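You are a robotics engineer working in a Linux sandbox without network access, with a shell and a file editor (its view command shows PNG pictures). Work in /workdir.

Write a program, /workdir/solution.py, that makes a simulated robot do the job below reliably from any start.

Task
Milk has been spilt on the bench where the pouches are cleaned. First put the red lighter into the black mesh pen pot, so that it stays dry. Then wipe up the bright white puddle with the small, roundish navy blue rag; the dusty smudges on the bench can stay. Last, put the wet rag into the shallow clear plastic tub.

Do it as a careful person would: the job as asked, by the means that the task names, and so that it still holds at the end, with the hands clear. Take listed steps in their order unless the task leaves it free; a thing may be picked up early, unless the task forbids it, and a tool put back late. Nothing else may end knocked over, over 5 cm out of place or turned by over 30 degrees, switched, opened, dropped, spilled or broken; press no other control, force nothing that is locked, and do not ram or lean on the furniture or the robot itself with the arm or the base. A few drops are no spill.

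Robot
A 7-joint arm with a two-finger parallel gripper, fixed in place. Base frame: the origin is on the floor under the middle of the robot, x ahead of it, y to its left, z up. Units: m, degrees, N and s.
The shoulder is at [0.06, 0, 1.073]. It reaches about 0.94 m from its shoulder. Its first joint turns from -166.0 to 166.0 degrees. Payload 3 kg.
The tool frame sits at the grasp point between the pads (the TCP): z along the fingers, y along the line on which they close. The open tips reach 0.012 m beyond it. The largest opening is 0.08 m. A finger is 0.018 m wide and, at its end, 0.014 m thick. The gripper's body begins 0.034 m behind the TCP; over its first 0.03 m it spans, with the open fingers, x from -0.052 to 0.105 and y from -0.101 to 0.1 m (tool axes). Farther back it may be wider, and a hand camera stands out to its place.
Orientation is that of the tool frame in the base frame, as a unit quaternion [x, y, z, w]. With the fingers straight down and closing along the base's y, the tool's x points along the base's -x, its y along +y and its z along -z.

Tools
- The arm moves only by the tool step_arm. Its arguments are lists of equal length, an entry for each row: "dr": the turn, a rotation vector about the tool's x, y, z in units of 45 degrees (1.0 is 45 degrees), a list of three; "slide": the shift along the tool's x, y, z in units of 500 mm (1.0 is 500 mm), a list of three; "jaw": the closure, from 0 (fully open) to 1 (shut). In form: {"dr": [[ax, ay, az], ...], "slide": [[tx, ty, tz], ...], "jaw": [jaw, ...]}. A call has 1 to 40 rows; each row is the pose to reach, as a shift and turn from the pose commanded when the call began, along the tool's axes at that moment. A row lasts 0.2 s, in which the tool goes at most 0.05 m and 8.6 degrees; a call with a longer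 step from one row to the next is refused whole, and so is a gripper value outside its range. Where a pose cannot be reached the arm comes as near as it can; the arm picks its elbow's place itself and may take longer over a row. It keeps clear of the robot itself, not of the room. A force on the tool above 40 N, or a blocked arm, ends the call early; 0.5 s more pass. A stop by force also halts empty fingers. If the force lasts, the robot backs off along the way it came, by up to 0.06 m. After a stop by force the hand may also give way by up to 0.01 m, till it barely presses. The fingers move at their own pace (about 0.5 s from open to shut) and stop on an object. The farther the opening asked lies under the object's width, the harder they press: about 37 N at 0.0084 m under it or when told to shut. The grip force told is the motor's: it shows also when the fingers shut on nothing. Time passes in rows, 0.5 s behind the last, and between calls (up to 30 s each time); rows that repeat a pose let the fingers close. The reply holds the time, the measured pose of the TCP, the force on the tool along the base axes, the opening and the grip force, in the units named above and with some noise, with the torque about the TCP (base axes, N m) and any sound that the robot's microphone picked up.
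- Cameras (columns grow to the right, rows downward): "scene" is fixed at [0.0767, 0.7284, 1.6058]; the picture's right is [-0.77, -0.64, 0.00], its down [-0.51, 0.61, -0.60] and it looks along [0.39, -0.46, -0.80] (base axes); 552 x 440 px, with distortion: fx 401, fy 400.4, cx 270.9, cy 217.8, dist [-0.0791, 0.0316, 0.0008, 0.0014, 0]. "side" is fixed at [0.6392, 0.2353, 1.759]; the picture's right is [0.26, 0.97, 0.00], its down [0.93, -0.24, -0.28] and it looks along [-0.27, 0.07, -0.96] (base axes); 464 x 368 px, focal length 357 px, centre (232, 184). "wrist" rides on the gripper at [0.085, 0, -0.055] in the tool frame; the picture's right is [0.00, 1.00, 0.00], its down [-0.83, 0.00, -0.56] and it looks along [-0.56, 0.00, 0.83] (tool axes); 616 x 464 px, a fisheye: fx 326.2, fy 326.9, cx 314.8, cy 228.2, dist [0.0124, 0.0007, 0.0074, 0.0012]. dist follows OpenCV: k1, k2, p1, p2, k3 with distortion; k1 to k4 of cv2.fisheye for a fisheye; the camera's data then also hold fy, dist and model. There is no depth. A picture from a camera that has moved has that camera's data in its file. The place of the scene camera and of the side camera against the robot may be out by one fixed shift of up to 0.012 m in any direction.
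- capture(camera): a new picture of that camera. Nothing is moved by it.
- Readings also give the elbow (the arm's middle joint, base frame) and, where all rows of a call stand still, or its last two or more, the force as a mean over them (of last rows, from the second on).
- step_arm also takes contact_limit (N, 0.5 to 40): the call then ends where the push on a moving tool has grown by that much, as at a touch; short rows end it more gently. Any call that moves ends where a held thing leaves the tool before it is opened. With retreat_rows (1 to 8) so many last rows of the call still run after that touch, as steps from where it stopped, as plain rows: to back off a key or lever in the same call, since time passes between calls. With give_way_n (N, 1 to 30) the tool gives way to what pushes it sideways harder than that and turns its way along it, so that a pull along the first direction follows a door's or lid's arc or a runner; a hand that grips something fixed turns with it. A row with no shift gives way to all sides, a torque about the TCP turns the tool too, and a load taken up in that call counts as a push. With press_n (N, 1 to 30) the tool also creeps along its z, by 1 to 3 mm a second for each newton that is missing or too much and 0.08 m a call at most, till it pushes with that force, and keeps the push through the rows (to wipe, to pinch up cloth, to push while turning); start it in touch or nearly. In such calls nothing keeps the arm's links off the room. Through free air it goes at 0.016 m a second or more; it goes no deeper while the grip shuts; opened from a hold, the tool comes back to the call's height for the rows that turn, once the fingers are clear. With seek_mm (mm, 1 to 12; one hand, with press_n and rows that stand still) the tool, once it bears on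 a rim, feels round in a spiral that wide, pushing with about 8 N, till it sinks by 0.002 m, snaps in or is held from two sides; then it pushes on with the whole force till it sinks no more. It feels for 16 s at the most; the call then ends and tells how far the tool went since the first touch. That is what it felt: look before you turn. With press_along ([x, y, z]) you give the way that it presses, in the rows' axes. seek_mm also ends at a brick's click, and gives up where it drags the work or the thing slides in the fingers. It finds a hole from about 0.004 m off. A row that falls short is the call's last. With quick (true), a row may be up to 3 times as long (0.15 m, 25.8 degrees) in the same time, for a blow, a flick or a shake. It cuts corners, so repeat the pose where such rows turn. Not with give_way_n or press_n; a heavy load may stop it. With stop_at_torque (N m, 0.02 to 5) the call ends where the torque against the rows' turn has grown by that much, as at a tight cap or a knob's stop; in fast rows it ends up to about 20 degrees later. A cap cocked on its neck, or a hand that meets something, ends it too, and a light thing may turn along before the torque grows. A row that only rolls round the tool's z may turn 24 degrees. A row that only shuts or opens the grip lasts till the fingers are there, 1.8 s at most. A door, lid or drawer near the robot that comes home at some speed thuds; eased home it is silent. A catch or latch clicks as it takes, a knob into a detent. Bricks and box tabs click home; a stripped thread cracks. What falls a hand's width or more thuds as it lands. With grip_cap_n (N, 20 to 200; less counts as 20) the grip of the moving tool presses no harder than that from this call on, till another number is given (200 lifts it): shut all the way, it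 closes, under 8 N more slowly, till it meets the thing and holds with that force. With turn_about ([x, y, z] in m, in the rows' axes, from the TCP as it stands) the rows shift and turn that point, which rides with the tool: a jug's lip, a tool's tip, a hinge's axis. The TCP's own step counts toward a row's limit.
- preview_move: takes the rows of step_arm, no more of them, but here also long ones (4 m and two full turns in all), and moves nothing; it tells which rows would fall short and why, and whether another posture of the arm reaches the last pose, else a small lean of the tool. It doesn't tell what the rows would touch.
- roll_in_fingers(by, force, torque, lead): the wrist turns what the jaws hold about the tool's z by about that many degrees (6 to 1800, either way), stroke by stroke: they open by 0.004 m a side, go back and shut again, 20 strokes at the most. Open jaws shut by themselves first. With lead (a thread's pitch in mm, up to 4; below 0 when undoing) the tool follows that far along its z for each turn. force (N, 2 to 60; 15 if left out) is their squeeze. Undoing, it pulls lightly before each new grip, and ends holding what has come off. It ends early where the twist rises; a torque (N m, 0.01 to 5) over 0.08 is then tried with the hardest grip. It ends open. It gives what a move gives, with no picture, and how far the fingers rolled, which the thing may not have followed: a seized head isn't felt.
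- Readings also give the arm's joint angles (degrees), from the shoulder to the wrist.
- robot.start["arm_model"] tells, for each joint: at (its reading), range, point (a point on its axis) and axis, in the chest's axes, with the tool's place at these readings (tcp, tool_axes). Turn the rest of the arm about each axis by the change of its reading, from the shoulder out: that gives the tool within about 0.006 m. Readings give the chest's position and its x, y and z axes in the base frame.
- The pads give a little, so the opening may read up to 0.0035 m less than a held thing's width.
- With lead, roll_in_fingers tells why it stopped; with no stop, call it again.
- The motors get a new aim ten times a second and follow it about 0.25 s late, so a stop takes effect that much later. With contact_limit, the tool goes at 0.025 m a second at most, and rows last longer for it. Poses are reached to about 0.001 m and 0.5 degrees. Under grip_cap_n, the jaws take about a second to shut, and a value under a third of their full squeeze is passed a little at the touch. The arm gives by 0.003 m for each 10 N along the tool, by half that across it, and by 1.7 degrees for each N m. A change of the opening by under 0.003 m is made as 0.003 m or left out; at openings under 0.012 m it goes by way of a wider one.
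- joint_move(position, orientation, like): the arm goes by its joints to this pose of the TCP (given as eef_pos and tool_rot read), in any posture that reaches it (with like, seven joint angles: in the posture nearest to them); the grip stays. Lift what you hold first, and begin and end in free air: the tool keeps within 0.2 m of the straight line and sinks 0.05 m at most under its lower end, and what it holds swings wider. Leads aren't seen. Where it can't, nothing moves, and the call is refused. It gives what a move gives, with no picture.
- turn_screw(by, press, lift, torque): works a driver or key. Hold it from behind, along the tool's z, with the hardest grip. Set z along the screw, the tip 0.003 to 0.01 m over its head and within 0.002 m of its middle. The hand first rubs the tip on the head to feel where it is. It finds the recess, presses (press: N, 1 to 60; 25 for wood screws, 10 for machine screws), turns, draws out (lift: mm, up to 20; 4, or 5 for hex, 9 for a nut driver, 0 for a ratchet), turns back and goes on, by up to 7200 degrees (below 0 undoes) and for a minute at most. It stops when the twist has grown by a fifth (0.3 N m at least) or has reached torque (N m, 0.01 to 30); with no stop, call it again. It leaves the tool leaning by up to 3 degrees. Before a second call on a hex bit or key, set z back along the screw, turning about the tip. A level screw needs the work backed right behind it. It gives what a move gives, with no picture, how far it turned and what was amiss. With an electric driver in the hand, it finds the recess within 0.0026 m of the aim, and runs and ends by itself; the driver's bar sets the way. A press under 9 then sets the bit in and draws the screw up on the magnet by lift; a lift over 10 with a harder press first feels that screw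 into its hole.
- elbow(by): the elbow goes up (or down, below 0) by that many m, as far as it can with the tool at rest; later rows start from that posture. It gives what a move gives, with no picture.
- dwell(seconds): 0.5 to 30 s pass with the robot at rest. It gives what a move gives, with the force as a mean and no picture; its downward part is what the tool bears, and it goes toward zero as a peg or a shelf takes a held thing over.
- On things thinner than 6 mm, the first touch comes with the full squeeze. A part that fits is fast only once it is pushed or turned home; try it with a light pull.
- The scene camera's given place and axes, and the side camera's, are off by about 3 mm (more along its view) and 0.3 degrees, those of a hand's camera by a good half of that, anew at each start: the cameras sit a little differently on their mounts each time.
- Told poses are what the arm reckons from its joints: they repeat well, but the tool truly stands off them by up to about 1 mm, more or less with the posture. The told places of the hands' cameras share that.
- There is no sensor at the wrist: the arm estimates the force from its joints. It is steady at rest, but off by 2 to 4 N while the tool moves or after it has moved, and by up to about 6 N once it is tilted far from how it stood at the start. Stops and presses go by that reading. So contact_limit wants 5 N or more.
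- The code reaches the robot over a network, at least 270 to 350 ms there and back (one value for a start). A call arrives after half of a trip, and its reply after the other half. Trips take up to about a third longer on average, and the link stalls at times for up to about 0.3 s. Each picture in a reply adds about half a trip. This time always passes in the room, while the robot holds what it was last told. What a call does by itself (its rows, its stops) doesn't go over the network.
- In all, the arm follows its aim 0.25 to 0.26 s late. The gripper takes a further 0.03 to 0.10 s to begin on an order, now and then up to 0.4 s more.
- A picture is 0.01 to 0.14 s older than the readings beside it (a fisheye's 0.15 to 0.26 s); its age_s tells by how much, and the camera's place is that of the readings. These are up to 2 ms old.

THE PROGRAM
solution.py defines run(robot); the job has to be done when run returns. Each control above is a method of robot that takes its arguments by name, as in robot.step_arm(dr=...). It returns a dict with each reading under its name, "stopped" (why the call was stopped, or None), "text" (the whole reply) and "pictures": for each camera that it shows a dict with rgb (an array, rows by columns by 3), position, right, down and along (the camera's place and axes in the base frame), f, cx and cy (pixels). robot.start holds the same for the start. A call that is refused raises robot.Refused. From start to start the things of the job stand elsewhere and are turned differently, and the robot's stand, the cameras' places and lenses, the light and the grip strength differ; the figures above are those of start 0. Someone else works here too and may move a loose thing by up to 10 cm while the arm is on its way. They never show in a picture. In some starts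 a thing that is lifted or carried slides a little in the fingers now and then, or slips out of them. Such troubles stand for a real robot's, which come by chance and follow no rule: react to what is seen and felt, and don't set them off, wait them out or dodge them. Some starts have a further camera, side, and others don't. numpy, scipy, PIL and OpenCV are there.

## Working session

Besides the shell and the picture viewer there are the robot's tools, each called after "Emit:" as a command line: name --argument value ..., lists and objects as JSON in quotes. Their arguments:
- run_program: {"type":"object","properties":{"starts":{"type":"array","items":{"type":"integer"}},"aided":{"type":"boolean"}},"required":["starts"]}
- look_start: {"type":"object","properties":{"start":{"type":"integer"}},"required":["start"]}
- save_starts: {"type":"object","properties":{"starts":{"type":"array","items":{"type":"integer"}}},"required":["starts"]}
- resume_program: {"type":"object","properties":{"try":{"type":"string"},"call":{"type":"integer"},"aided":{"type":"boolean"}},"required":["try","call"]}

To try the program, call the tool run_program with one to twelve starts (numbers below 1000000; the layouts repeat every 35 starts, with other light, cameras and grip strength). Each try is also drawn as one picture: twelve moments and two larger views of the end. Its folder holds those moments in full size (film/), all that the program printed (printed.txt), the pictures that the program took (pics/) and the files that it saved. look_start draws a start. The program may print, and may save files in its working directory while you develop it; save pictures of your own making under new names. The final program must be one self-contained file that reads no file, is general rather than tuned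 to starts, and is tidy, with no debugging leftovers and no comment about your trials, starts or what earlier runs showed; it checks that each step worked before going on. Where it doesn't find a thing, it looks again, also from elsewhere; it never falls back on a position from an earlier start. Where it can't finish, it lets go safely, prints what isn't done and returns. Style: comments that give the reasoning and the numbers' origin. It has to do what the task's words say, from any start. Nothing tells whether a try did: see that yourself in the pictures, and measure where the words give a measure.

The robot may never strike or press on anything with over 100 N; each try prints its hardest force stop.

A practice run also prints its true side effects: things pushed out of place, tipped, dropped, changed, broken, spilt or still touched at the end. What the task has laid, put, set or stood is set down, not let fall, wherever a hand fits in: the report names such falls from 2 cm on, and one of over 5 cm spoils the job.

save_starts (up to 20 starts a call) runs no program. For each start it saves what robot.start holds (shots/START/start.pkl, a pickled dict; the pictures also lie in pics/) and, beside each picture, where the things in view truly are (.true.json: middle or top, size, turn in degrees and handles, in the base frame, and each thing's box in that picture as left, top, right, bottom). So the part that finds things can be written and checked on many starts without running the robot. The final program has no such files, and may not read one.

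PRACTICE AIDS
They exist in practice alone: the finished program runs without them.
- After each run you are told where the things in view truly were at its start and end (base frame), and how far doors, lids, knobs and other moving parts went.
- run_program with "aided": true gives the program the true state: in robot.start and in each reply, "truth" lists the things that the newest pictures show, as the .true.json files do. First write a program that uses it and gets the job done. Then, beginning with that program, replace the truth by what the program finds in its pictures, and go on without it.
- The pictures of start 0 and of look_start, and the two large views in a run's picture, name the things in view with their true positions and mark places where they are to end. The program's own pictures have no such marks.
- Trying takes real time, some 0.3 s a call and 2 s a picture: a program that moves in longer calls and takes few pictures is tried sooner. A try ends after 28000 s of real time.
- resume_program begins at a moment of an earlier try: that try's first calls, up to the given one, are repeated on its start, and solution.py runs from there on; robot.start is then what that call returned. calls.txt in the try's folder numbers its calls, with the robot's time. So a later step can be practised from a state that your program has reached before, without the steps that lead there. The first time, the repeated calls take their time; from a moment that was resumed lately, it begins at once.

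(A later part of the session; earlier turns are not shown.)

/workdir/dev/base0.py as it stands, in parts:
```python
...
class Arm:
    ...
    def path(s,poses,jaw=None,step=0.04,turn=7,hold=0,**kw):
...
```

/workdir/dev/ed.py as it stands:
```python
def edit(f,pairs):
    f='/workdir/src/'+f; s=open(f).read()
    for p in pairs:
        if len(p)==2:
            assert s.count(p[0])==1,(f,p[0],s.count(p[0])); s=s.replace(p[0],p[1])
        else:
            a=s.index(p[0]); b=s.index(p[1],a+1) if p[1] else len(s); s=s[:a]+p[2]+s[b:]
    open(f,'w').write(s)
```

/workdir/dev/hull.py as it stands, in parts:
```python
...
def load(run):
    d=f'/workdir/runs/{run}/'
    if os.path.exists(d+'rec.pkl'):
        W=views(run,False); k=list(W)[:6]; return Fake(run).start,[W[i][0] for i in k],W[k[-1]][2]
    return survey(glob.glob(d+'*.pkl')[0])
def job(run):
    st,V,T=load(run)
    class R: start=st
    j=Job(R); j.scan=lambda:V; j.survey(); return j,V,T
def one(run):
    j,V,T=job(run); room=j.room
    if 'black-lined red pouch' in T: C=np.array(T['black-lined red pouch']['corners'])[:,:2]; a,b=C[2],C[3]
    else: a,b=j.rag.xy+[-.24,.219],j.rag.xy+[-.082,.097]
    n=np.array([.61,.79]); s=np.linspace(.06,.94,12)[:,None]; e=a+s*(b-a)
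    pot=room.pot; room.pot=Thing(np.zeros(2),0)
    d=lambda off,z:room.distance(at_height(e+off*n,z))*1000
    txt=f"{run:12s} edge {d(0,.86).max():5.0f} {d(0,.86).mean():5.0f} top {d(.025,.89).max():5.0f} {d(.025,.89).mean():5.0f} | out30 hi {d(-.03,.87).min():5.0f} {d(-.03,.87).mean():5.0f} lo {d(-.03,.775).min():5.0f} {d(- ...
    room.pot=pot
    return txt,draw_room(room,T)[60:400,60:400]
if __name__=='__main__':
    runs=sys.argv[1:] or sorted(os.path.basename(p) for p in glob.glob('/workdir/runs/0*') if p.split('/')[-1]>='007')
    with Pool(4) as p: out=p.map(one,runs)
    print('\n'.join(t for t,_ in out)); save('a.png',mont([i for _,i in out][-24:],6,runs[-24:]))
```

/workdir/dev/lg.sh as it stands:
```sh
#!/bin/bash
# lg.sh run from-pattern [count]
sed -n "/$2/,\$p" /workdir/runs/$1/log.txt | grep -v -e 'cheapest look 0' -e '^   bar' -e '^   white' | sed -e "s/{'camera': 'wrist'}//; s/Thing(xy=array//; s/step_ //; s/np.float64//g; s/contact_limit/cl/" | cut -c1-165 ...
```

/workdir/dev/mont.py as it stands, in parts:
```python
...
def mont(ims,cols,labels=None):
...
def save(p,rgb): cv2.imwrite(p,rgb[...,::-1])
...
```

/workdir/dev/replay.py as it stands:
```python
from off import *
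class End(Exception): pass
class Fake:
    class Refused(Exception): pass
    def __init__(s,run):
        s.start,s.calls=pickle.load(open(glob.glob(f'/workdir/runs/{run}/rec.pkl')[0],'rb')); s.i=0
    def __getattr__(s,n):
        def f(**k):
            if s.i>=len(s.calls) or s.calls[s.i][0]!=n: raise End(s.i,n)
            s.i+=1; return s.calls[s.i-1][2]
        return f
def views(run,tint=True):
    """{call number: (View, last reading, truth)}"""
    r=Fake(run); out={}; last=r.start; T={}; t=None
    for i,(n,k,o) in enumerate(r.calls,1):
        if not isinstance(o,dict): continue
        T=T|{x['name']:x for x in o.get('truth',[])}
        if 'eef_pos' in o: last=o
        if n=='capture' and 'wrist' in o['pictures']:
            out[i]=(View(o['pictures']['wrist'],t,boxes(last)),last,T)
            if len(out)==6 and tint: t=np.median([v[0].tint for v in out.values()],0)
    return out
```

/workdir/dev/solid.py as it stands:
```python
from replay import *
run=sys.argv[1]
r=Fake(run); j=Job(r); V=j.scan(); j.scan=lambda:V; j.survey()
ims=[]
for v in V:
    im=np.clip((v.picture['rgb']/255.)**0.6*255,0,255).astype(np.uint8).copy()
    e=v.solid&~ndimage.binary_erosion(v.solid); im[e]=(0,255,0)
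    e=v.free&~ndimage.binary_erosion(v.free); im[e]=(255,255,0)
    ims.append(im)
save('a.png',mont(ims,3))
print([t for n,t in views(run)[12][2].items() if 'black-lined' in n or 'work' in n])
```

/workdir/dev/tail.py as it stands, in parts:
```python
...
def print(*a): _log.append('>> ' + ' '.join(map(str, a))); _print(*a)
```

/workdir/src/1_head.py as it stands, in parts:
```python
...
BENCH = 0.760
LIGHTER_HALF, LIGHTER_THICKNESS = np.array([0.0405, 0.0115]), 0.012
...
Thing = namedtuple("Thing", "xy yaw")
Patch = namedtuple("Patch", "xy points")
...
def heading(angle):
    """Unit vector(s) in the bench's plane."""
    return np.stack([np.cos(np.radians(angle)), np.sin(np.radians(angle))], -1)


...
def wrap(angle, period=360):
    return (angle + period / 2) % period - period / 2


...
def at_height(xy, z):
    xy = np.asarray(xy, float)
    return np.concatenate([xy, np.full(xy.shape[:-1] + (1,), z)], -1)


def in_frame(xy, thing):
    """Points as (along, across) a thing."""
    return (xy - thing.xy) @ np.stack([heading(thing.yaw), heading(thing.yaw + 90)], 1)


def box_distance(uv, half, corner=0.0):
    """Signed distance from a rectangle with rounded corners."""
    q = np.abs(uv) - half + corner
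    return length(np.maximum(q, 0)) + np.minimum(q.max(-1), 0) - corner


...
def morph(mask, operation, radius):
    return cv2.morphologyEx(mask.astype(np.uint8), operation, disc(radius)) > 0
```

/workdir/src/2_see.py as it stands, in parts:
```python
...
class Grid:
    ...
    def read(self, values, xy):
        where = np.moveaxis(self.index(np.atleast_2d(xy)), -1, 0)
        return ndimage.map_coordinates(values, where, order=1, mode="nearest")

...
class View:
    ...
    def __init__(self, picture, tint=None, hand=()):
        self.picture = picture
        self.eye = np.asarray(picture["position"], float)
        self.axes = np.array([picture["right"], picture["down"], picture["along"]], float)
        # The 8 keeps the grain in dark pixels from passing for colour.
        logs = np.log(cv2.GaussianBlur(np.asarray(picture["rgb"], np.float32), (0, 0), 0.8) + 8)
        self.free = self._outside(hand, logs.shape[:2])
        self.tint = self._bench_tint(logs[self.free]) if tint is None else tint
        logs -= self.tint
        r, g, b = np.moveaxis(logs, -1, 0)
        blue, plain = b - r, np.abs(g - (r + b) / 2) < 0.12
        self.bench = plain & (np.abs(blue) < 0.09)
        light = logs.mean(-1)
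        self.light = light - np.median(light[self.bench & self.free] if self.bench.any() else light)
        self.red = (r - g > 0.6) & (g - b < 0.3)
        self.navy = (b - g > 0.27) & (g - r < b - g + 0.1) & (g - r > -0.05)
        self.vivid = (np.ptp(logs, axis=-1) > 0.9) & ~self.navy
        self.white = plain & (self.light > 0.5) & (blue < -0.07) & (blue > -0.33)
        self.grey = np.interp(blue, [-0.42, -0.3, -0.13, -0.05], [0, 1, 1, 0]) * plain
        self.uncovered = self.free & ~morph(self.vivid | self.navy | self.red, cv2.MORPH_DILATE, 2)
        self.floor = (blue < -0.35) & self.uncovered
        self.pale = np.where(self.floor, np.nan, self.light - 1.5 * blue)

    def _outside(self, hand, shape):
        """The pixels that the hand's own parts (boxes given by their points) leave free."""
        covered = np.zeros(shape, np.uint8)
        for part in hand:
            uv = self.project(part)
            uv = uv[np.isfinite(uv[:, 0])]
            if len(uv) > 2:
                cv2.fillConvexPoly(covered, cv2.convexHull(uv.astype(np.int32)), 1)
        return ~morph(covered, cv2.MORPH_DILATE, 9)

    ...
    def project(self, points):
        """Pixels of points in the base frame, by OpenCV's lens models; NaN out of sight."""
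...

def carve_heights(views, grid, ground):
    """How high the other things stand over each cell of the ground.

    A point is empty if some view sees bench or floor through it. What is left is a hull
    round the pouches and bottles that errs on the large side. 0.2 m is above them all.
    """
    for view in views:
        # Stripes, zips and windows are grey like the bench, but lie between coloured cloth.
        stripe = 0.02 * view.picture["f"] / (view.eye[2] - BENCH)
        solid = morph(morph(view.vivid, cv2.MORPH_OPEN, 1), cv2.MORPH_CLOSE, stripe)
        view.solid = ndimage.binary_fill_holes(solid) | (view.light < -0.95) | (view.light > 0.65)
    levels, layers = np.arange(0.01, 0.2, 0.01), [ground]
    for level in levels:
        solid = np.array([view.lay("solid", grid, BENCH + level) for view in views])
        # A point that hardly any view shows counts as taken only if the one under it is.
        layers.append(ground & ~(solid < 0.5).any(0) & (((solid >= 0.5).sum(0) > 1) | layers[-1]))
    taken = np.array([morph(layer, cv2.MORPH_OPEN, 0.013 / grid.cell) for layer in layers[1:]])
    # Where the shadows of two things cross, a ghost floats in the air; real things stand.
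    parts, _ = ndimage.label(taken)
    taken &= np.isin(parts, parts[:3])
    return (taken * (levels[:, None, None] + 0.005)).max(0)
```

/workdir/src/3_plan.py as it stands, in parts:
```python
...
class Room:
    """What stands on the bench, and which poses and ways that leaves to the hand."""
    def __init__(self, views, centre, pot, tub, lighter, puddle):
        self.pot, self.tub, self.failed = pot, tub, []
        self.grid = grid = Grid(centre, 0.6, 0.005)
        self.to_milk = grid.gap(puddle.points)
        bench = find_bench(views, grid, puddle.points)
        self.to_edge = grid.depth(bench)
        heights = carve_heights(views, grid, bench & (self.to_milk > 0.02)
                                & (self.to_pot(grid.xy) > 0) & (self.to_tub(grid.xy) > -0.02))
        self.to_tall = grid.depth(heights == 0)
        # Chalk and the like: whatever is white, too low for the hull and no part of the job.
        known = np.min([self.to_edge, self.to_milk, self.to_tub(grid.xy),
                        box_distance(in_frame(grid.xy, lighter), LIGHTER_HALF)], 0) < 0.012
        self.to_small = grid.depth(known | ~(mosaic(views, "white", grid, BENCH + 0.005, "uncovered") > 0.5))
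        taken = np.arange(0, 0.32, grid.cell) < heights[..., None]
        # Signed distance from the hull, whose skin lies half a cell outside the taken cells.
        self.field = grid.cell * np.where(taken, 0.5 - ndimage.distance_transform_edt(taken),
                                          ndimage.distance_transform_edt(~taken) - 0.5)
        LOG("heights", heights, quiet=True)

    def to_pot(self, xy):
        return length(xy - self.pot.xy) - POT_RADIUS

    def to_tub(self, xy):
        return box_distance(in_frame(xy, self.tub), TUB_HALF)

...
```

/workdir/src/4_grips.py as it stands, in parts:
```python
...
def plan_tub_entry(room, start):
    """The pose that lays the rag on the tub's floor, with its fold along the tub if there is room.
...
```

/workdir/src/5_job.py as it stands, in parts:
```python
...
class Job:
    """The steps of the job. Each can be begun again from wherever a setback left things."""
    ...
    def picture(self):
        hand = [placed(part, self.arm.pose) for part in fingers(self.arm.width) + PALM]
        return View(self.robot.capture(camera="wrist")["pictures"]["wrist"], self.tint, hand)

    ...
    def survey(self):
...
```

```bash
cd /workdir/dev && python - <<'E'
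s=open('hull.py').read()
s=s.replace("glob.glob(d+'*.pkl')[0]","d+'survey.pkl'").replace("Pool(4)","Pool(2)")
s=s.replace("""    j=Job(R); j.scan=lambda:V; j.survey(); return j,V,T""","""    j=Job(R); j.scan=lambda:V; f=f'/tmp/found_{run}.pkl'
    if os.path.exists(f):
        pot,tub,li,rag,pud=pickle.load(open(f,'rb')); j.lighter,j.rag,j.puddle=Thing(*li),Patch(*rag),Patch(*pud); j.milk=j.puddle.points
        j.room=Room(V,j.centre,Thing(*pot),Thing(*tub),j.lighter,j.puddle)
    else:
        j.survey(); pickle.dump([tuple(x) for x in (j.room.pot,j.room.tub,j.lighter,j.rag,j.puddle)],open(f,'wb'))
    return j,V,T""")
open('hull.py','w').write(s)
E
time python hull.py
```

```text
007_start1   edge     3    -5 top     3   -19 | out30 hi    19    23 lo    19    23 | lighter  189 rag   80   80 pot  233
007_start10  edge     1    -4 top    -2   -20 | out30 hi    20    24 lo    20    24 | lighter  229 rag   63   63 pot  118
007_start11  edge     1    -5 top    -3   -22 | out30 hi    21    23 lo    10    21 | lighter   13 rag   63   63 pot  152
007_start19  edge     2    -5 top     3   -20 | out30 hi    19    23 lo    19    23 | lighter  213 rag   63   63 pot   99
007_start41  edge     1    -4 top    -2   -20 | out30 hi    20    24 lo    20    24 | lighter  169 rag   60   60 pot  153
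007_start43  edge    -0    -6 top     0   -20 | out30 hi    18    21 lo    18    21 | lighter  144 rag   79   79 pot  108
007_start44  edge    -1    -4 top    -2   -24 | out30 hi    21    24 lo    21    24 | lighter   92 rag   59   59 pot  153
007_start49  edge     1    -5 top    -3   -23 | out30 hi    21    24 lo    21    24 | lighter  167 rag   78   78 pot  159
007_start5   edge    -0    -5 top    -2   -22 | out30 hi    18    23 lo    18    23 | lighter   58 rag   82   82 pot  183
007_start50  edge    -0    -5 top    -2   -21 | out30 hi    19    23 lo    19    23 | lighter   89 rag   62   62 pot  144
007_start51  edge    -2    -7 top    -2   -20 | out30 hi    18    21 lo    18    21 | lighter   59 rag   79   79 pot  130
007_start7   edge     3    -2 top    -3   -22 | out30 hi    23    26 lo    23    26 | lighter  116 rag   62   62 pot  102
009_start0   edge     0    -4 top    -3   -20 | out30 hi    22    24 lo    22    24 | lighter   97 rag   73   73 pot  173
009_start51  edge     2    -7 top    -3   -19 | out30 hi    15    20 lo    15    20 | lighter   59 rag   78   78 pot  131
010_start0   edge     0    -4 top    -3   -21 | out30 hi    22    24 lo    22    24 | lighter   97 rag   73   73 pot  173
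010_start19  edge    -1   -13 top    -2   -19 | out30 hi     4    14 lo     4    14 | lighter  198 rag   58   58 pot   99
010_start51  edge     3    -9 top    -3   -18 | out30 hi     8    18 lo     8    18 | lighter   55 rag   57   57 pot  131
011_start1   edge    33     2 top    29   -12 | out30 hi    24    28 lo    24    28 | lighter  234 rag   91   91 pot  233
011_start10  edge    32     3 top    11   -14 | out30 hi    24    30 lo    24    30 | lighter  230 rag   74   74 pot  116
011_start11  edge    26     1 top    19   -14 | out30 hi    25    28 lo    25    28 | lighter   60 rag   89   89 pot  153
011_start19  edge    26     3 top     5   -13 | out30 hi    13    30 lo    13    30 | lighter  206 rag   69   69 pot   98
011_start5   edge    38    14 top    28     2 | out30 hi    25    40 lo    25    40 | lighter   65 rag   89   89 pot  183
011_start7   edge    18     3 top    -0   -13 | out30 hi    22    29 lo    22    29 | lighter  119 rag   75   75 pot  101
real	1m54.800s
user	3m29.958s
sys	0m9.065s
```

```bash
cd /workdir/dev && python - <<'E'
from ed import edit
edit('2_see.py',[("        self.navy = (b - g","        self.ruddy = (r - g > 0.25) & (g - b < 0.1)\n        self.navy = (b - g"),
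("def carve_heights(","    levels, layers =",'''def silhouette(view):
    """The pixels that may show something tall, and not the bench or the floor."""
    metre = view.picture["f"] / (view.eye[2] - BENCH)
    # Besides its coloured cloth a pouch has dull red piping, black ends and dark windows.
    # Shadows on the bench are no darker than -0.4.
    dark = morph((view.light < -0.45) & ~view.navy & ~view.floor, cv2.MORPH_OPEN, 1)
    labels, _ = ndimage.label(morph(view.vivid | view.ruddy | dark, cv2.MORPH_CLOSE, 0.005 * metre))
    cloth = np.bincount(labels.ravel(), (view.vivid | view.ruddy).ravel()) / metre ** 2
    pouches = (cloth > 6 * LIGHTER_HALF.prod())[labels]
    # Stripes and zips are grey like the bench, but lie between cloth.
    pouches = ndimage.binary_fill_holes(morph(pouches, cv2.MORPH_CLOSE, 0.03 * metre))
    return pouches | view.vivid | view.ruddy | dark | (view.light > 0.65)


def carve_heights(views, grid, ground):
    """How high the other things stand over each cell of the ground.

    A point is empty if some view sees bench or floor through it. What is left is a hull
    round the pouches and bottles that errs on the large side. 0.2 m is above them all.
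    """
    for view in views:
        view.solid = silhouette(view)
''')])
E
python solid.py 011_start5 >/dev/null; cp a.png b.png;  time python hull.py
```

```text
007_start1   edge    -7   -13 top    -5   -25 | out30 hi    10    14 lo    10    14 | lighter    8 rag   69   69 pot  188
007_start10  edge    -4   -11 top    -3   -25 | out30 hi     7    15 lo     7    15 | lighter    8 rag   63   63 pot  118
007_start11  edge    -4   -15 top    -5   -27 | out30 hi     6    12 lo     3    10 | lighter    3 rag   63   63 pot  152
007_start19  edge    -6   -18 top    -6   -25 | out30 hi   -13     6 lo   -13     6 | lighter    8 rag   63   63 pot   99
007_start41  edge    -5   -14 top    -3   -25 | out30 hi     5    12 lo     5    12 | lighter    8 rag   60   60 pot  153
007_start43  edge    -7   -14 top    -5   -24 | out30 hi     9    13 lo     9    13 | lighter    8 rag   72   72 pot  108
007_start44  edge    -1   -10 top    -3   -28 | out30 hi    13    19 lo    13    18 | lighter    8 rag   59   59 pot  153
007_start49  edge    -3   -11 top    -7   -28 | out30 hi    12    16 lo    12    16 | lighter    8 rag   70   70 pot  159
007_start5   edge    -5   -17 top    -6   -26 | out30 hi    -9     7 lo    -9     7 | lighter    8 rag   75   75 pot  183
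007_start50  edge    -5   -17 top    -4   -26 | out30 hi    -3     8 lo    -3     8 | lighter    8 rag   62   62 pot  144
007_start51  edge    -8   -15 top    -5   -25 | out30 hi     6    11 lo     5    10 | lighter    8 rag   72   72 pot  130
007_start7   edge    -4   -13 top    -5   -28 | out30 hi     5    14 lo     5    14 | lighter   -2 rag   59   59 pot  102
009_start0   edge    -4   -12 top    -4   -25 | out30 hi     8    15 lo     8    15 | lighter    8 rag   73   73 pot  173
009_start51  edge    -8   -18 top    -5   -25 | out30 hi     4     9 lo     4     7 | lighter    8 rag   63   63 pot  131
010_start0   edge    -3   -12 top    -4   -26 | out30 hi     9    15 lo     9    15 | lighter    8 rag   73   73 pot  173
010_start19  edge    -8   -30 top   -17   -32 | out30 hi   -15    -4 lo   -15    -4 | lighter    8 rag   58   58 pot   99
010_start51  edge    -8   -24 top   -10   -27 | out30 hi    -7     2 lo    -7     1 | lighter    8 rag   52   52 pot  131
011_start1   edge    -4    -9 top    -3   -24 | out30 hi    13    18 lo    13    18 | lighter   -2 rag   88   88 pot  188
011_start10  edge    -2    -4 top    -2   -23 | out30 hi    22    24 lo    22    24 | lighter  228 rag   72   72 pot  116
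011_start11  edge    -4    -7 top    -5   -25 | out30 hi    15    20 lo     3    17 | lighter    8 rag   85   85 pot  153
011_start19  edge    -8   -19 top   -14   -29 | out30 hi   -12     5 lo   -12     5 | lighter    8 rag   64   64 pot   98
011_start5   edge    -4    -6 top    -4   -24 | out30 hi    20    22 lo    14    19 | lighter   -2 rag   88   88 pot  183
011_start7   edge     3    -6 top   -10   -25 | out30 hi     8    19 lo     8    19 | lighter    8 rag   70   70 pot  101
real	0m42.872s
user	1m17.342s
sys	0m5.500s
```

```bash
cd /workdir/dev && python - <<'E'
from ed import edit
edit('2_see.py',[("6 * LIGHTER_HALF.prod())[labels]","0.005)[labels]     # three times the lighter"),
("    return pouches | view.vivid | view.ruddy | dark | (view.light > 0.65)","    # Strong colour bleeds by a pixel or two.\n    return morph(pouches, cv2.MORPH_ERODE, 1) | view.vivid | dark | (view.light > 0.65)")])
edit('3_plan.py',[("        heights = carve_heights(","        self.to_tall","""        to_known = np.min([self.to_edge, self.to_milk, box_distance(in_frame(grid.xy, lighter), LIGHTER_HALF)], 0)
        # A pouch may hang over the tub's rim.
        heights = carve_heights(views, grid, (to_known > 0.01) & (self.to_pot(grid.xy) > 0)
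                                & (self.to_tub(grid.xy) > -0.02))
"""),
("        known = np.min([self.to_edge, self.to_milk, self.to_tub(grid.xy),\n                        box_distance(in_frame(grid.xy, lighter), LIGHTER_HALF)], 0) < 0.012\n","        known = np.minimum(to_known, self.to_tub(grid.xy)) < 0.012\n")])
E
sed -i 's/mont(\[i for _,i in out\]\[-24:\],6,runs\[-24:\])/mont([i for _,i in out][-18:],6,runs[-18:])/' hull.py; time python hull.py | tail -18
```

```text
007_start43  edge    -5   -10 top    -5   -23 | out30 hi     9    16 lo     9    16 | lighter  137 rag   72   72 pot  108
007_start44  edge    -1    -8 top    -3   -27 | out30 hi    13    20 lo    13    19 | lighter   81 rag   59   59 pot  153
007_start49  edge    -3    -9 top    -7   -26 | out30 hi    12    19 lo    12    19 | lighter  159 rag   70   70 pot  159
007_start5   edge    -2    -9 top    -4   -24 | out30 hi    11    18 lo    11    17 | lighter   54 rag   79   79 pot  183
007_start50  edge    -3   -11 top    -4   -25 | out30 hi    -2    12 lo    -2    11 | lighter   83 rag   62   62 pot  144
007_start51  edge    -2   -11 top    -5   -24 | out30 hi     6    14 lo     6    14 | lighter   52 rag   75   75 pot  130
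007_start7   edge    -3    -8 top    -3   -25 | out30 hi     9    18 lo     9    17 | lighter  113 rag   59   59 pot  102
009_start0   edge    -3   -11 top    -3   -25 | out30 hi     9    16 lo     9    15 | lighter   95 rag   73   73 pot  173
009_start51  edge    -3   -17 top    -3   -23 | out30 hi     4     9 lo     4     9 | lighter   53 rag   63   63 pot  131
010_start0   edge    -3   -12 top    -4   -25 | out30 hi     9    15 lo     9    15 | lighter   93 rag   73   73 pot  173
010_start19  edge    -5   -29 top    -3   -28 | out30 hi   -15    -3 lo   -15    -3 | lighter  186 rag   58   58 pot   99
010_start51  edge    -8   -23 top    -5   -24 | out30 hi    -7     3 lo    -7     3 | lighter   50 rag   52   52 pot  131
011_start1   edge    -3    -8 top    -3   -21 | out30 hi    13    19 lo    13    19 | lighter  211 rag   88   88 pot  233
011_start10  edge    -0    -4 top    -2   -22 | out30 hi    22    24 lo    22    24 | lighter  229 rag   74   74 pot  116
011_start11  edge    -3    -6 top    -5   -21 | out30 hi    15    21 lo    15    21 | lighter   57 rag   87   87 pot  153
011_start19  edge    -8   -18 top   -10   -27 | out30 hi    -4     7 lo    -4     6 | lighter  190 rag   64   64 pot   98
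011_start5   edge    11    -2 top    18    -1 | out30 hi    21    25 lo    19    22 | lighter   62 rag   89   89 pot  183
011_start7   edge     3    -4 top    -3   -23 | out30 hi     8    21 lo     8    20 | lighter  114 rag   70   70 pot  101
real	0m42.024s
user	1m14.644s
sys	0m5.996s
```

```bash
cd /workdir/dev && cp a.png b.png; python solid.py 011_start5 >/dev/null
```

```text
(no output)
```

View /workdir/dev/a.png

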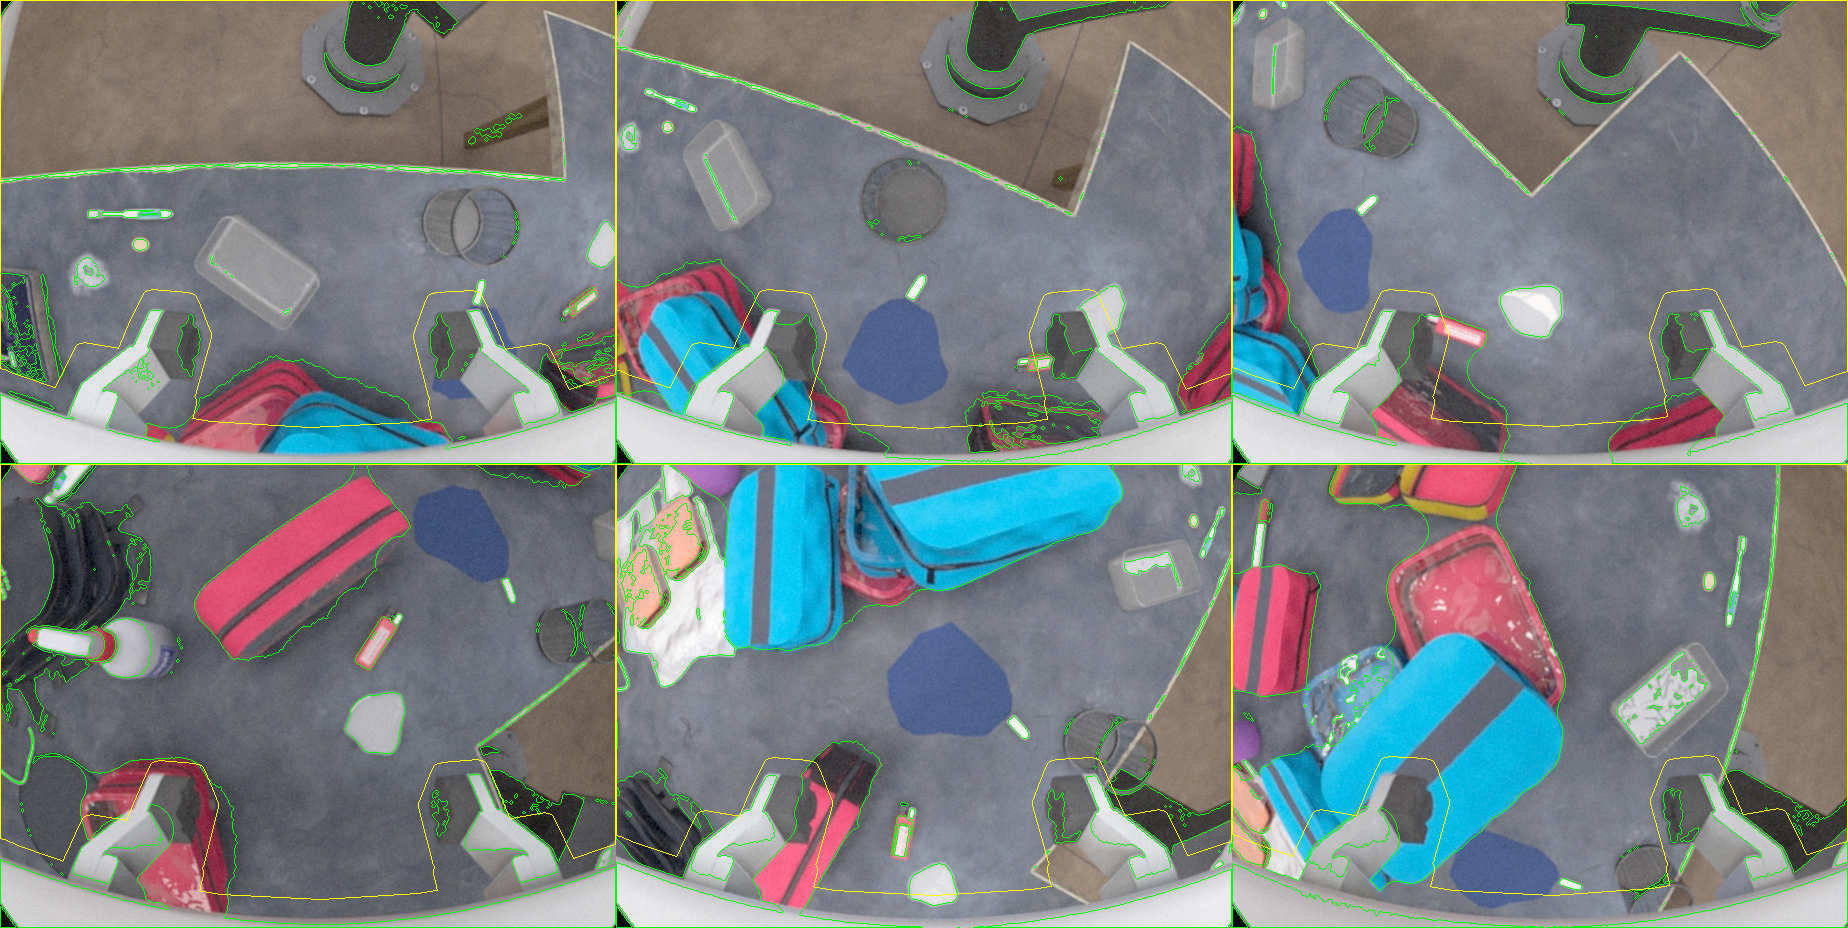

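```bash
cd /workdir/dev && python - <<'E'
from ed import edit
edit('2_see.py',[("def silhouette(view):","def carve_heights",'''def silhouette(view, lighter):
    """The pixels that may show something tall, and not the bench or the floor."""
    metre = view.picture["f"] / (view.eye[2] - BENCH)
    ends = lighter.xy + LIGHTER_HALF[0] * heading(lighter.yaw + np.array([-15, 15, 165, 195]))
    # Besides its bright cloth a pouch has dull red piping, black ends and dark windows.
    # Of the shadows on the bench, only the last 0.01 m under a pouch is as dark as these.
    cloth = (view.vivid | view.ruddy) & view.outside([at_height(ends, BENCH)])
    dark = morph((view.light < -0.45) & ~view.navy & ~view.floor, cv2.MORPH_OPEN, 1)
    labels, _ = ndimage.label(morph(cloth | dark, cv2.MORPH_CLOSE, 0.005 * metre))
    pouches = (np.bincount(labels.ravel(), cloth.ravel()) > (0.02 * metre) ** 2)[labels]
    # Stripes and zips are grey like the bench, but lie between cloth.
    pouches = ndimage.binary_fill_holes(morph(pouches, cv2.MORPH_CLOSE, 0.03 * metre))
    # Strong colour bleeds by a pixel or two.
    return morph(pouches, cv2.MORPH_ERODE, 1) | view.vivid | dark | (view.light > 0.65)


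'''),("def carve_heights(views, grid, ground):","def carve_heights(views, grid, ground, lighter):"),("silhouette(view)\n","silhouette(view, lighter)\n"),
("self._outside(hand, logs.shape[:2])","self.outside(hand)"),
("    def _outside(self","            uv = self.project(part)",'''    def outside(self, parts):
        """The pixels that the parts (boxes given by their points) leave free, with a margin."""
        covered = np.zeros(np.shape(self.picture["rgb"])[:2], np.uint8)
        for part in parts:
''')])
edit('3_plan.py',[("& (self.to_tub(grid.xy) > -0.02))","& (self.to_tub(grid.xy) > -0.02), lighter)")])
E
python hull.py | tail -18
```

```text
007_start43  edge    -6   -13 top    -5   -24 | out30 hi     9    14 lo     9    14 | lighter  137 rag   72   72 pot  108
007_start44  edge    -1    -9 top    -3   -28 | out30 hi    13    19 lo    13    19 | lighter   81 rag   59   59 pot  153
007_start49  edge    -3   -10 top    -7   -27 | out30 hi    12    17 lo    12    17 | lighter  159 rag   70   70 pot  159
007_start5   edge    -5   -16 top    -4   -25 | out30 hi    -9     8 lo    -9     7 | lighter   51 rag   79   79 pot  183
007_start50  edge    -5   -16 top    -4   -25 | out30 hi    -3     8 lo    -3     8 | lighter   81 rag   62   62 pot  144
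007_start51  edge    -7   -14 top    -5   -24 | out30 hi     6    12 lo     6    12 | lighter   51 rag   75   75 pot  130
007_start7   edge    -3   -12 top    -3   -27 | out30 hi     7    15 lo     7    14 | lighter  113 rag   59   59 pot  102
009_start0   edge    -3   -11 top    -3   -25 | out30 hi     9    16 lo     9    15 | lighter   95 rag   73   73 pot  173
009_start51  edge    -5   -17 top    -5   -23 | out30 hi     4     9 lo     4     9 | lighter   53 rag   63   63 pot  131
010_start0   edge    -3   -12 top    -4   -25 | out30 hi     9    15 lo     9    15 | lighter   93 rag   73   73 pot  173
010_start19  edge    -7   -29 top   -14   -31 | out30 hi   -15    -3 lo   -15    -4 | lighter  186 rag   58   58 pot   99
010_start51  edge    -8   -23 top    -9   -25 | out30 hi    -7     3 lo    -7     3 | lighter   50 rag   52   52 pot  131
011_start1   edge    -4    -9 top    -3   -23 | out30 hi    13    19 lo    13    18 | lighter  211 rag   88   88 pot  228
011_start10  edge    -1    -4 top    -2   -22 | out30 hi    22    24 lo    22    24 | lighter  229 rag   74   74 pot  116
011_start11  edge    -3    -6 top    -5   -24 | out30 hi    15    21 lo    15    21 | lighter   57 rag   87   87 pot  153
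011_start19  edge    -8   -18 top   -14   -28 | out30 hi   -10     5 lo   -10     5 | lighter  190 rag   64   64 pot   98
011_start5   edge    -4    -5 top    -4   -23 | out30 hi    21    23 lo    15    20 | lighter   55 rag   89   89 pot  183
011_start7   edge     3    -4 top    -5   -23 | out30 hi     8    21 lo     8    20 | lighter  101 rag   70   70 pot  101
```

View /workdir/dev/a.png

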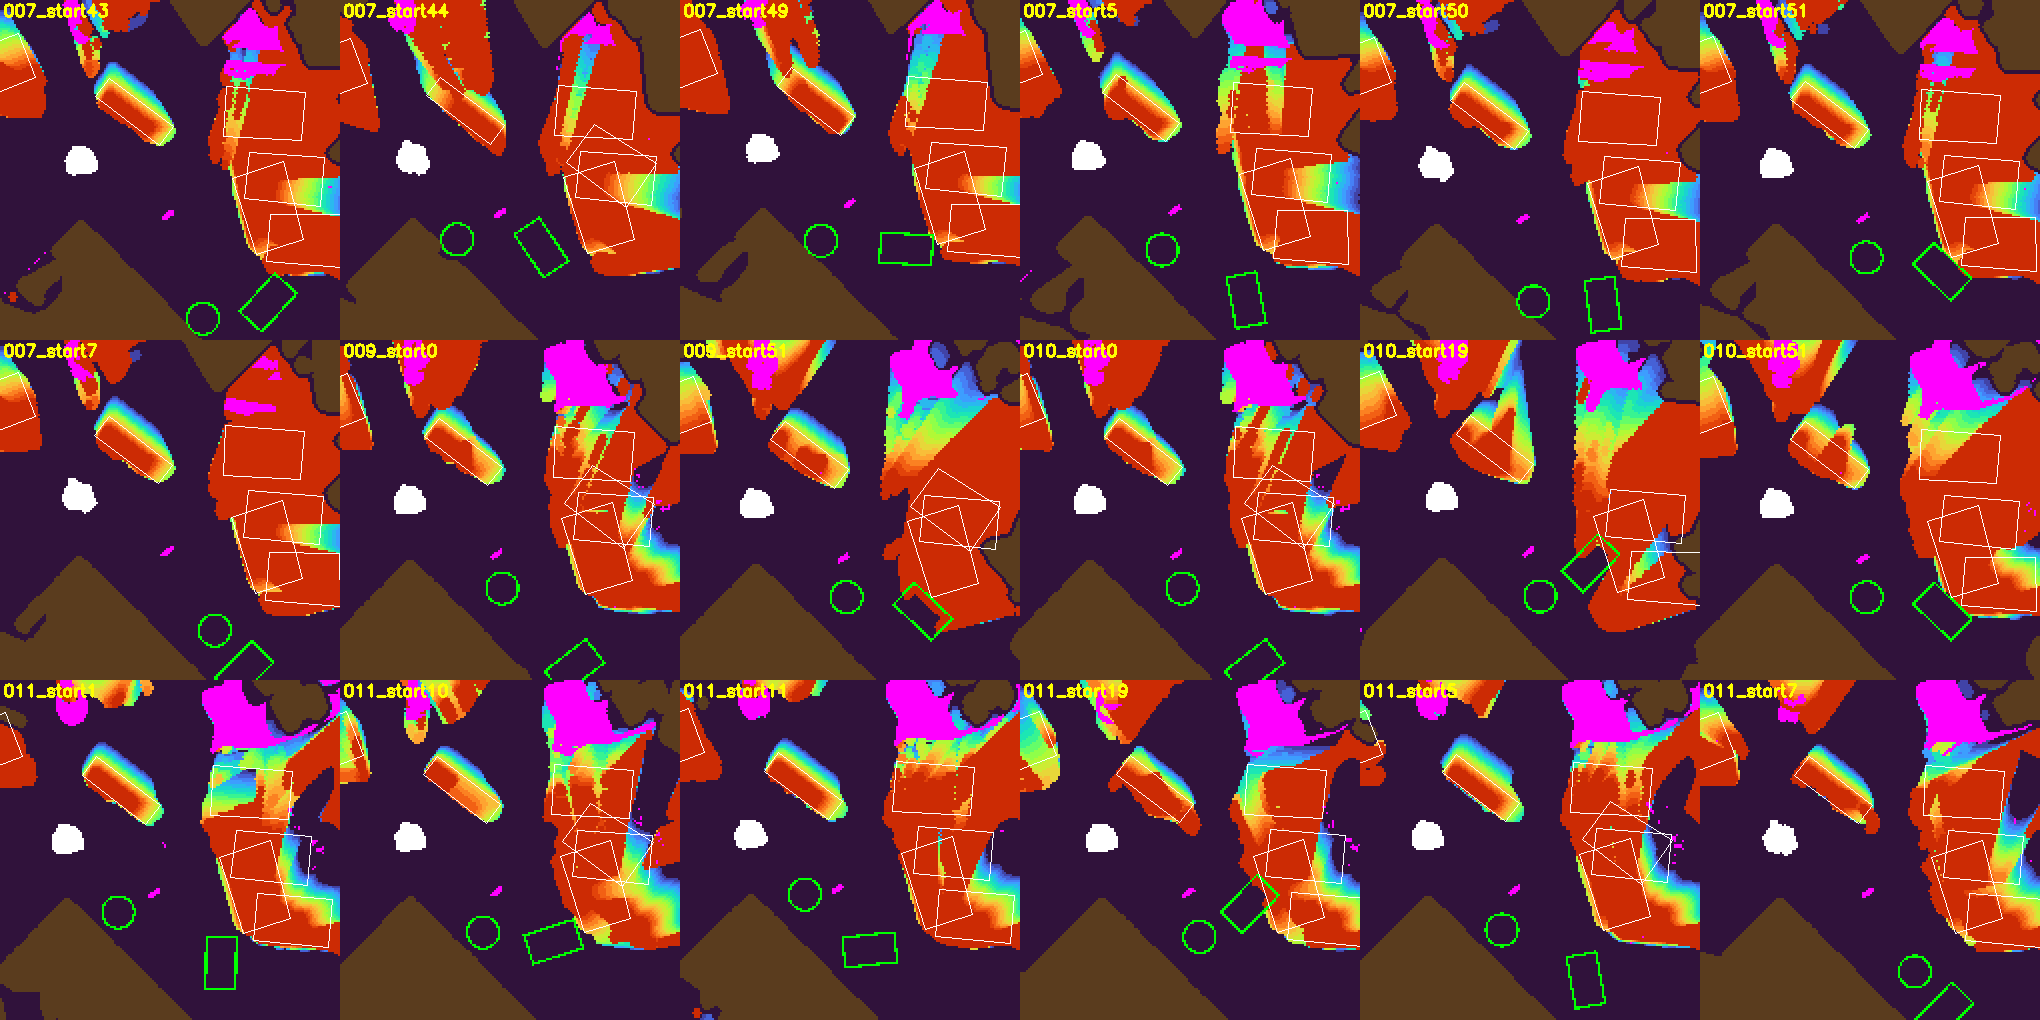

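```bash
cd /workdir/dev && python - <<'E'
s=open('hull.py').read()
s=s.replace("    room.pot=pot\n","""    room.pot=pot
    try:
        e=plan_tub_entry(room,np.array([.3,.5,.9,30,0,0])); txt+=f" tub {LAST['cheapest'][-1][1]:.1f} {in_frame(e[:2],room.tub)} z{e[2]:.3f} {wrap(e[3]-room.tub.yaw,180):.0f} {e[4:]}"
    except Setback: txt+=' NO TUB'
""")
open('hull.py','w').write(s)
E
R="010_start51 011_start1 011_start10 011_start11 011_start19 011_start5 011_start7"
for t in 0.45 0.6 0.75; do sed -i -E "s/\(view.light < -0\.[0-9]+\) & ~view.navy/(view.light < -$t) \& ~view.navy/" ../src/2_see.py; echo $t; python hull.py $R | sed 's/| lighter.*pot *[0-9]*//'; done; grep -h -B1 "tub entry" ../runs/011_start{10,19}/log.txt ../runs/010_start51/log.txt
```

```text
0.45
010_start51  edge    -8   -23 top    -9   -25 | out30 hi    -7     3 lo    -7     3  tub 15.7 [0.02 0.  ] z0.784 50 [-24. -12.]
011_start1   edge    -4    -9 top    -3   -23 | out30 hi    13    19 lo    13    18  tub 4.0 [0. 0.] z0.804 0 [0. 0.]
011_start10  edge    -1    -4 top    -2   -22 | out30 hi    22    24 lo    22    24  tub 4.0 [0. 0.] z0.804 0 [-12.   0.]
011_start11  edge    -3    -6 top    -5   -24 | out30 hi    15    21 lo    15    21  tub 3.6 [0. 0.] z0.804 0 [0. 0.]
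011_start19  edge    -8   -18 top   -14   -28 | out30 hi   -10     5 lo   -10     5  tub 19.5 [-0.03 -0.  ] z0.819 -10 [ 0. 12.]
011_start5   edge    -4    -5 top    -4   -23 | out30 hi    21    23 lo    15    20  tub 3.9 [0. 0.] z0.804 0 [0. 0.]
011_start7   edge     3    -4 top    -5   -23 | out30 hi     8    21 lo     8    20  tub 6.6 [0. 0.] z0.784 -50 [0. 0.]
0.6
010_start51  edge    -6   -21 top    -9   -24 | out30 hi    -3     5 lo    -3     5  tub 14.2 [0. 0.] z0.784 -60 [-24.   0.]
011_start1   edge    -3    -5 top    -3   -23 | out30 hi    20    23 lo    20    22  tub 4.0 [0. 0.] z0.804 0 [0. 0.]
011_start10  edge    -1    -4 top    -2   -22 | out30 hi    22    25 lo    22    25  tub 4.0 [0. 0.] z0.804 0 [-12.   0.]
011_start11  edge    -2    -4 top    -5   -24 | out30 hi    22    25 lo    22    25  tub 3.6 [0. 0.] z0.804 0 [0. 0.]
011_start19  edge    -6   -16 top   -14   -28 | out30 hi    -8     7 lo    -8     7  tub 19.5 [-0.03 -0.  ] z0.819 -10 [ 0. 12.]
011_start5   edge     6    -3 top    -4   -21 | out30 hi    22    24 lo    22    24  tub 3.9 [0. 0.] z0.804 0 [0. 0.]
011_start7   edge     4    -4 top    -5   -22 | out30 hi    13    23 lo    13    23  tub 6.6 [0. 0.] z0.784 -50 [0. 0.]
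0.75
010_start51  edge    -6   -21 top    -9   -23 | out30 hi    -3     5 lo    -3     5  tub 13.0 [0. 0.] z0.784 -60 [-24.   0.]
011_start1   edge    -3    -5 top    -3   -23 | out30 hi    20    23 lo    20    23  tub 4.0 [0. 0.] z0.804 0 [0. 0.]
011_start10  edge    -1    -4 top    -2   -22 | out30 hi    22    25 lo    22    25  tub 4.0 [0. 0.] z0.804 0 [-12.   0.]
011_start11  edge    -2    -4 top    -5   -24 | out30 hi    23    25 lo    23    25  tub 3.6 [0. 0.] z0.804 0 [0. 0.]
011_start19  edge    -5   -15 top   -11   -27 | out30 hi    -4     9 lo    -4     9  tub 19.5 [-0.03 -0.  ] z0.819 -10 [ 0. 12.]
011_start5   edge     6    -3 top    -4   -21 | out30 hi    22    24 lo    22    24  tub 3.9 [0. 0.] z0.804 0 [0. 0.]
011_start7   edge     4    -4 top    -5   -22 | out30 hi    13    23 lo    13    23  tub 6.6 [0. 0.] z0.784 -50 [0. 0.]
   cheapest reach the tub 4.28991328890733 120 102060
   tub entry [  0.7152   0.3777   0.804   18.     -12.       0.    ] [0. 0.] 0.0
--
   cheapest reach the tub 19.74704653414684 17 102060
   tub entry [ 0.6318  0.5207  0.819  36.      0.     12.    ] [-0.03 -0.  ] -10.0
--
   cheapest reach the tub 14.168099461729813 315 24300
   tub entry [  0.6987   0.3689   0.78    76.     -24.       0.    ]
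```

```bash
cd /workdir/dev && sed -i -E "s/\(view.light < -0\.[0-9]+\) & ~view.navy/(view.light < -0.55) \& ~view.navy/" ../src/2_see.py; python - <<'E'
from replay import *
W=views('011_start19'); k=list(W)
ims=[W[i][0].picture['rgb'] for i in (k[0],k[4],k[5],k[-3],k[-2],k[-1])]
save('a.png',mont(ims,3))
print([ (n,t) for n,t in W[k[-1]][2].items() if 'rag' in n or 'tub' in n or 'teal' in n])
E
./lg.sh 011_start19 'tub entry' 20
```

```text
[('navy wiping rag', {'name': 'navy wiping rag', 'centre': [0.634, 0.53, 0.779], 'corners': [[0.698, 0.541, 0.765], [0.659, 0.59, 0.77], [0.588, 0.523, 0.776], [0.632, 0.48, 0.767]], 'top_z': 0.825, 'own_corners': [[0.596, 0.511, 0.825], [0.631, 0.481, 0.793], [0.698, 0.541, 0.765], [0.649, 0.54, 0.765]], 'lies_open': 0.49}), ('clear plastic tub', {'name': 'clear plastic tub', 'centre': [0.655, 0.543, 0.782], 'size': [0.13, 0.075, 0.045], 'yaw': 46.0, 'tilt': 0, 'foot_top_z': [0.76, 0.805]}), ('deep teal pouch', {'name': 'deep teal pouch', 'centre': [0.753, 0.588, 0.87], 'corners': [[0.789, 0.704, 0.867], [0.663, 0.663, 0.858], [0.722, 0.473, 0.893], [0.84, 0.509, 0.872]], 'top_z': 0.92}), ('shallow teal pouch', {'name': 'shallow teal pouch', 'centre': [0.79, 0.662, 0.82], 'corners': [[0.893, 0.715, 0.814], [0.705, 0.729, 0.831], [0.692, 0.612, 0.821], [0.882, 0.594, 0.818]], 'top_z': 0.848}), ('narrow teal pouch', {'name': 'narrow teal pouch', 'centre': [0.742, 0.824, 0.81], 'corners': [[0.845, 0.878, 0.824], [0.648, 0.893, 0.806], [0.641, 0.768, 0.802], [0.835, 0.757, 0.804]], 'top_z': 0.863})]
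   tub entry [ 0.6318  0.5207  0.819  36.      0.     12.    ] [-0.03 -0.  ] -10.0
42 40  t122.6 p[0.6317, 0.5191, 0.9583] F[-0.1, -1.2, 2.5] w0.003/12.3 q[49, 52, -7, 56, -6, 74, 11]  
43 2  t124.0 p[0.631, 0.521, 0.9046] F[1.4, -0.8, 2.2] w0.003/12.2 q[49, 55, -7, 58, -7, 69, 11]  
44 capture 
   tub ([0.6556, 0.5443]), yaw=45.0) 0.48230916261672974
45 4  t127.1 p[0.6317, 0.5203, 0.8595] F[0.3, -0.2, 0.7] w0.003/12.6 q[49, 58, -7, 59, -7, 65, 12]  
46 9 {'cl': 6} t129.8 p[0.6322, 0.5208, 0.8182] F[2.0, 0.1, 1.7] w0.003/12.2 q[48, 63, -6, 58, -7, 62, 12]  
47 1  t131.0 p[0.6322, 0.5209, 0.8184] F[2.0, 0.0, 1.7] w0.012/0.1 q[48, 63, -6, 58, -7, 62, 12]  
48 1  t132.4 p[0.6321, 0.5209, 0.8184] F[1.9, 0.0, 1.7] w0.0279/0.0 q[48, 63, -6, 58, -7, 62, 12]  
49 4  t134.1 p[0.6319, 0.521, 0.8746] F[0.3, -0.9, 3.2] w0.0279/0.0 q[48, 57, -6, 59, -7, 66, 12]  
   cheapest look 2.6258345798829583 139 5040
50 30  t141.6 p[0.6062, 0.5446, 0.9305] F[2.5, -1.6, 3.1] w0.0279/0.1 q[42, 41, 8, 85, -43, 42, -101]  
51 1  t143.0 p[0.6062, 0.5446, 0.9303] F[2.4, -1.8, 3.1] w0.0798/0.2 q[42, 41, 8, 85, -43, 42, -101]  
52 capture 
   tub ([0.5636, 0.4343]), yaw=145.0) 0.07310983538627625
   in tub ((0.9965397923875432), (0.004881843020025173))
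>> done
53 6  t146.3 p[0.6065, 0.5444, 1.0098] F[0.4, -2.1, 1.0] w0.0798/0.1 q[41, 35, 10, 83, -40, 49, -106]  
```

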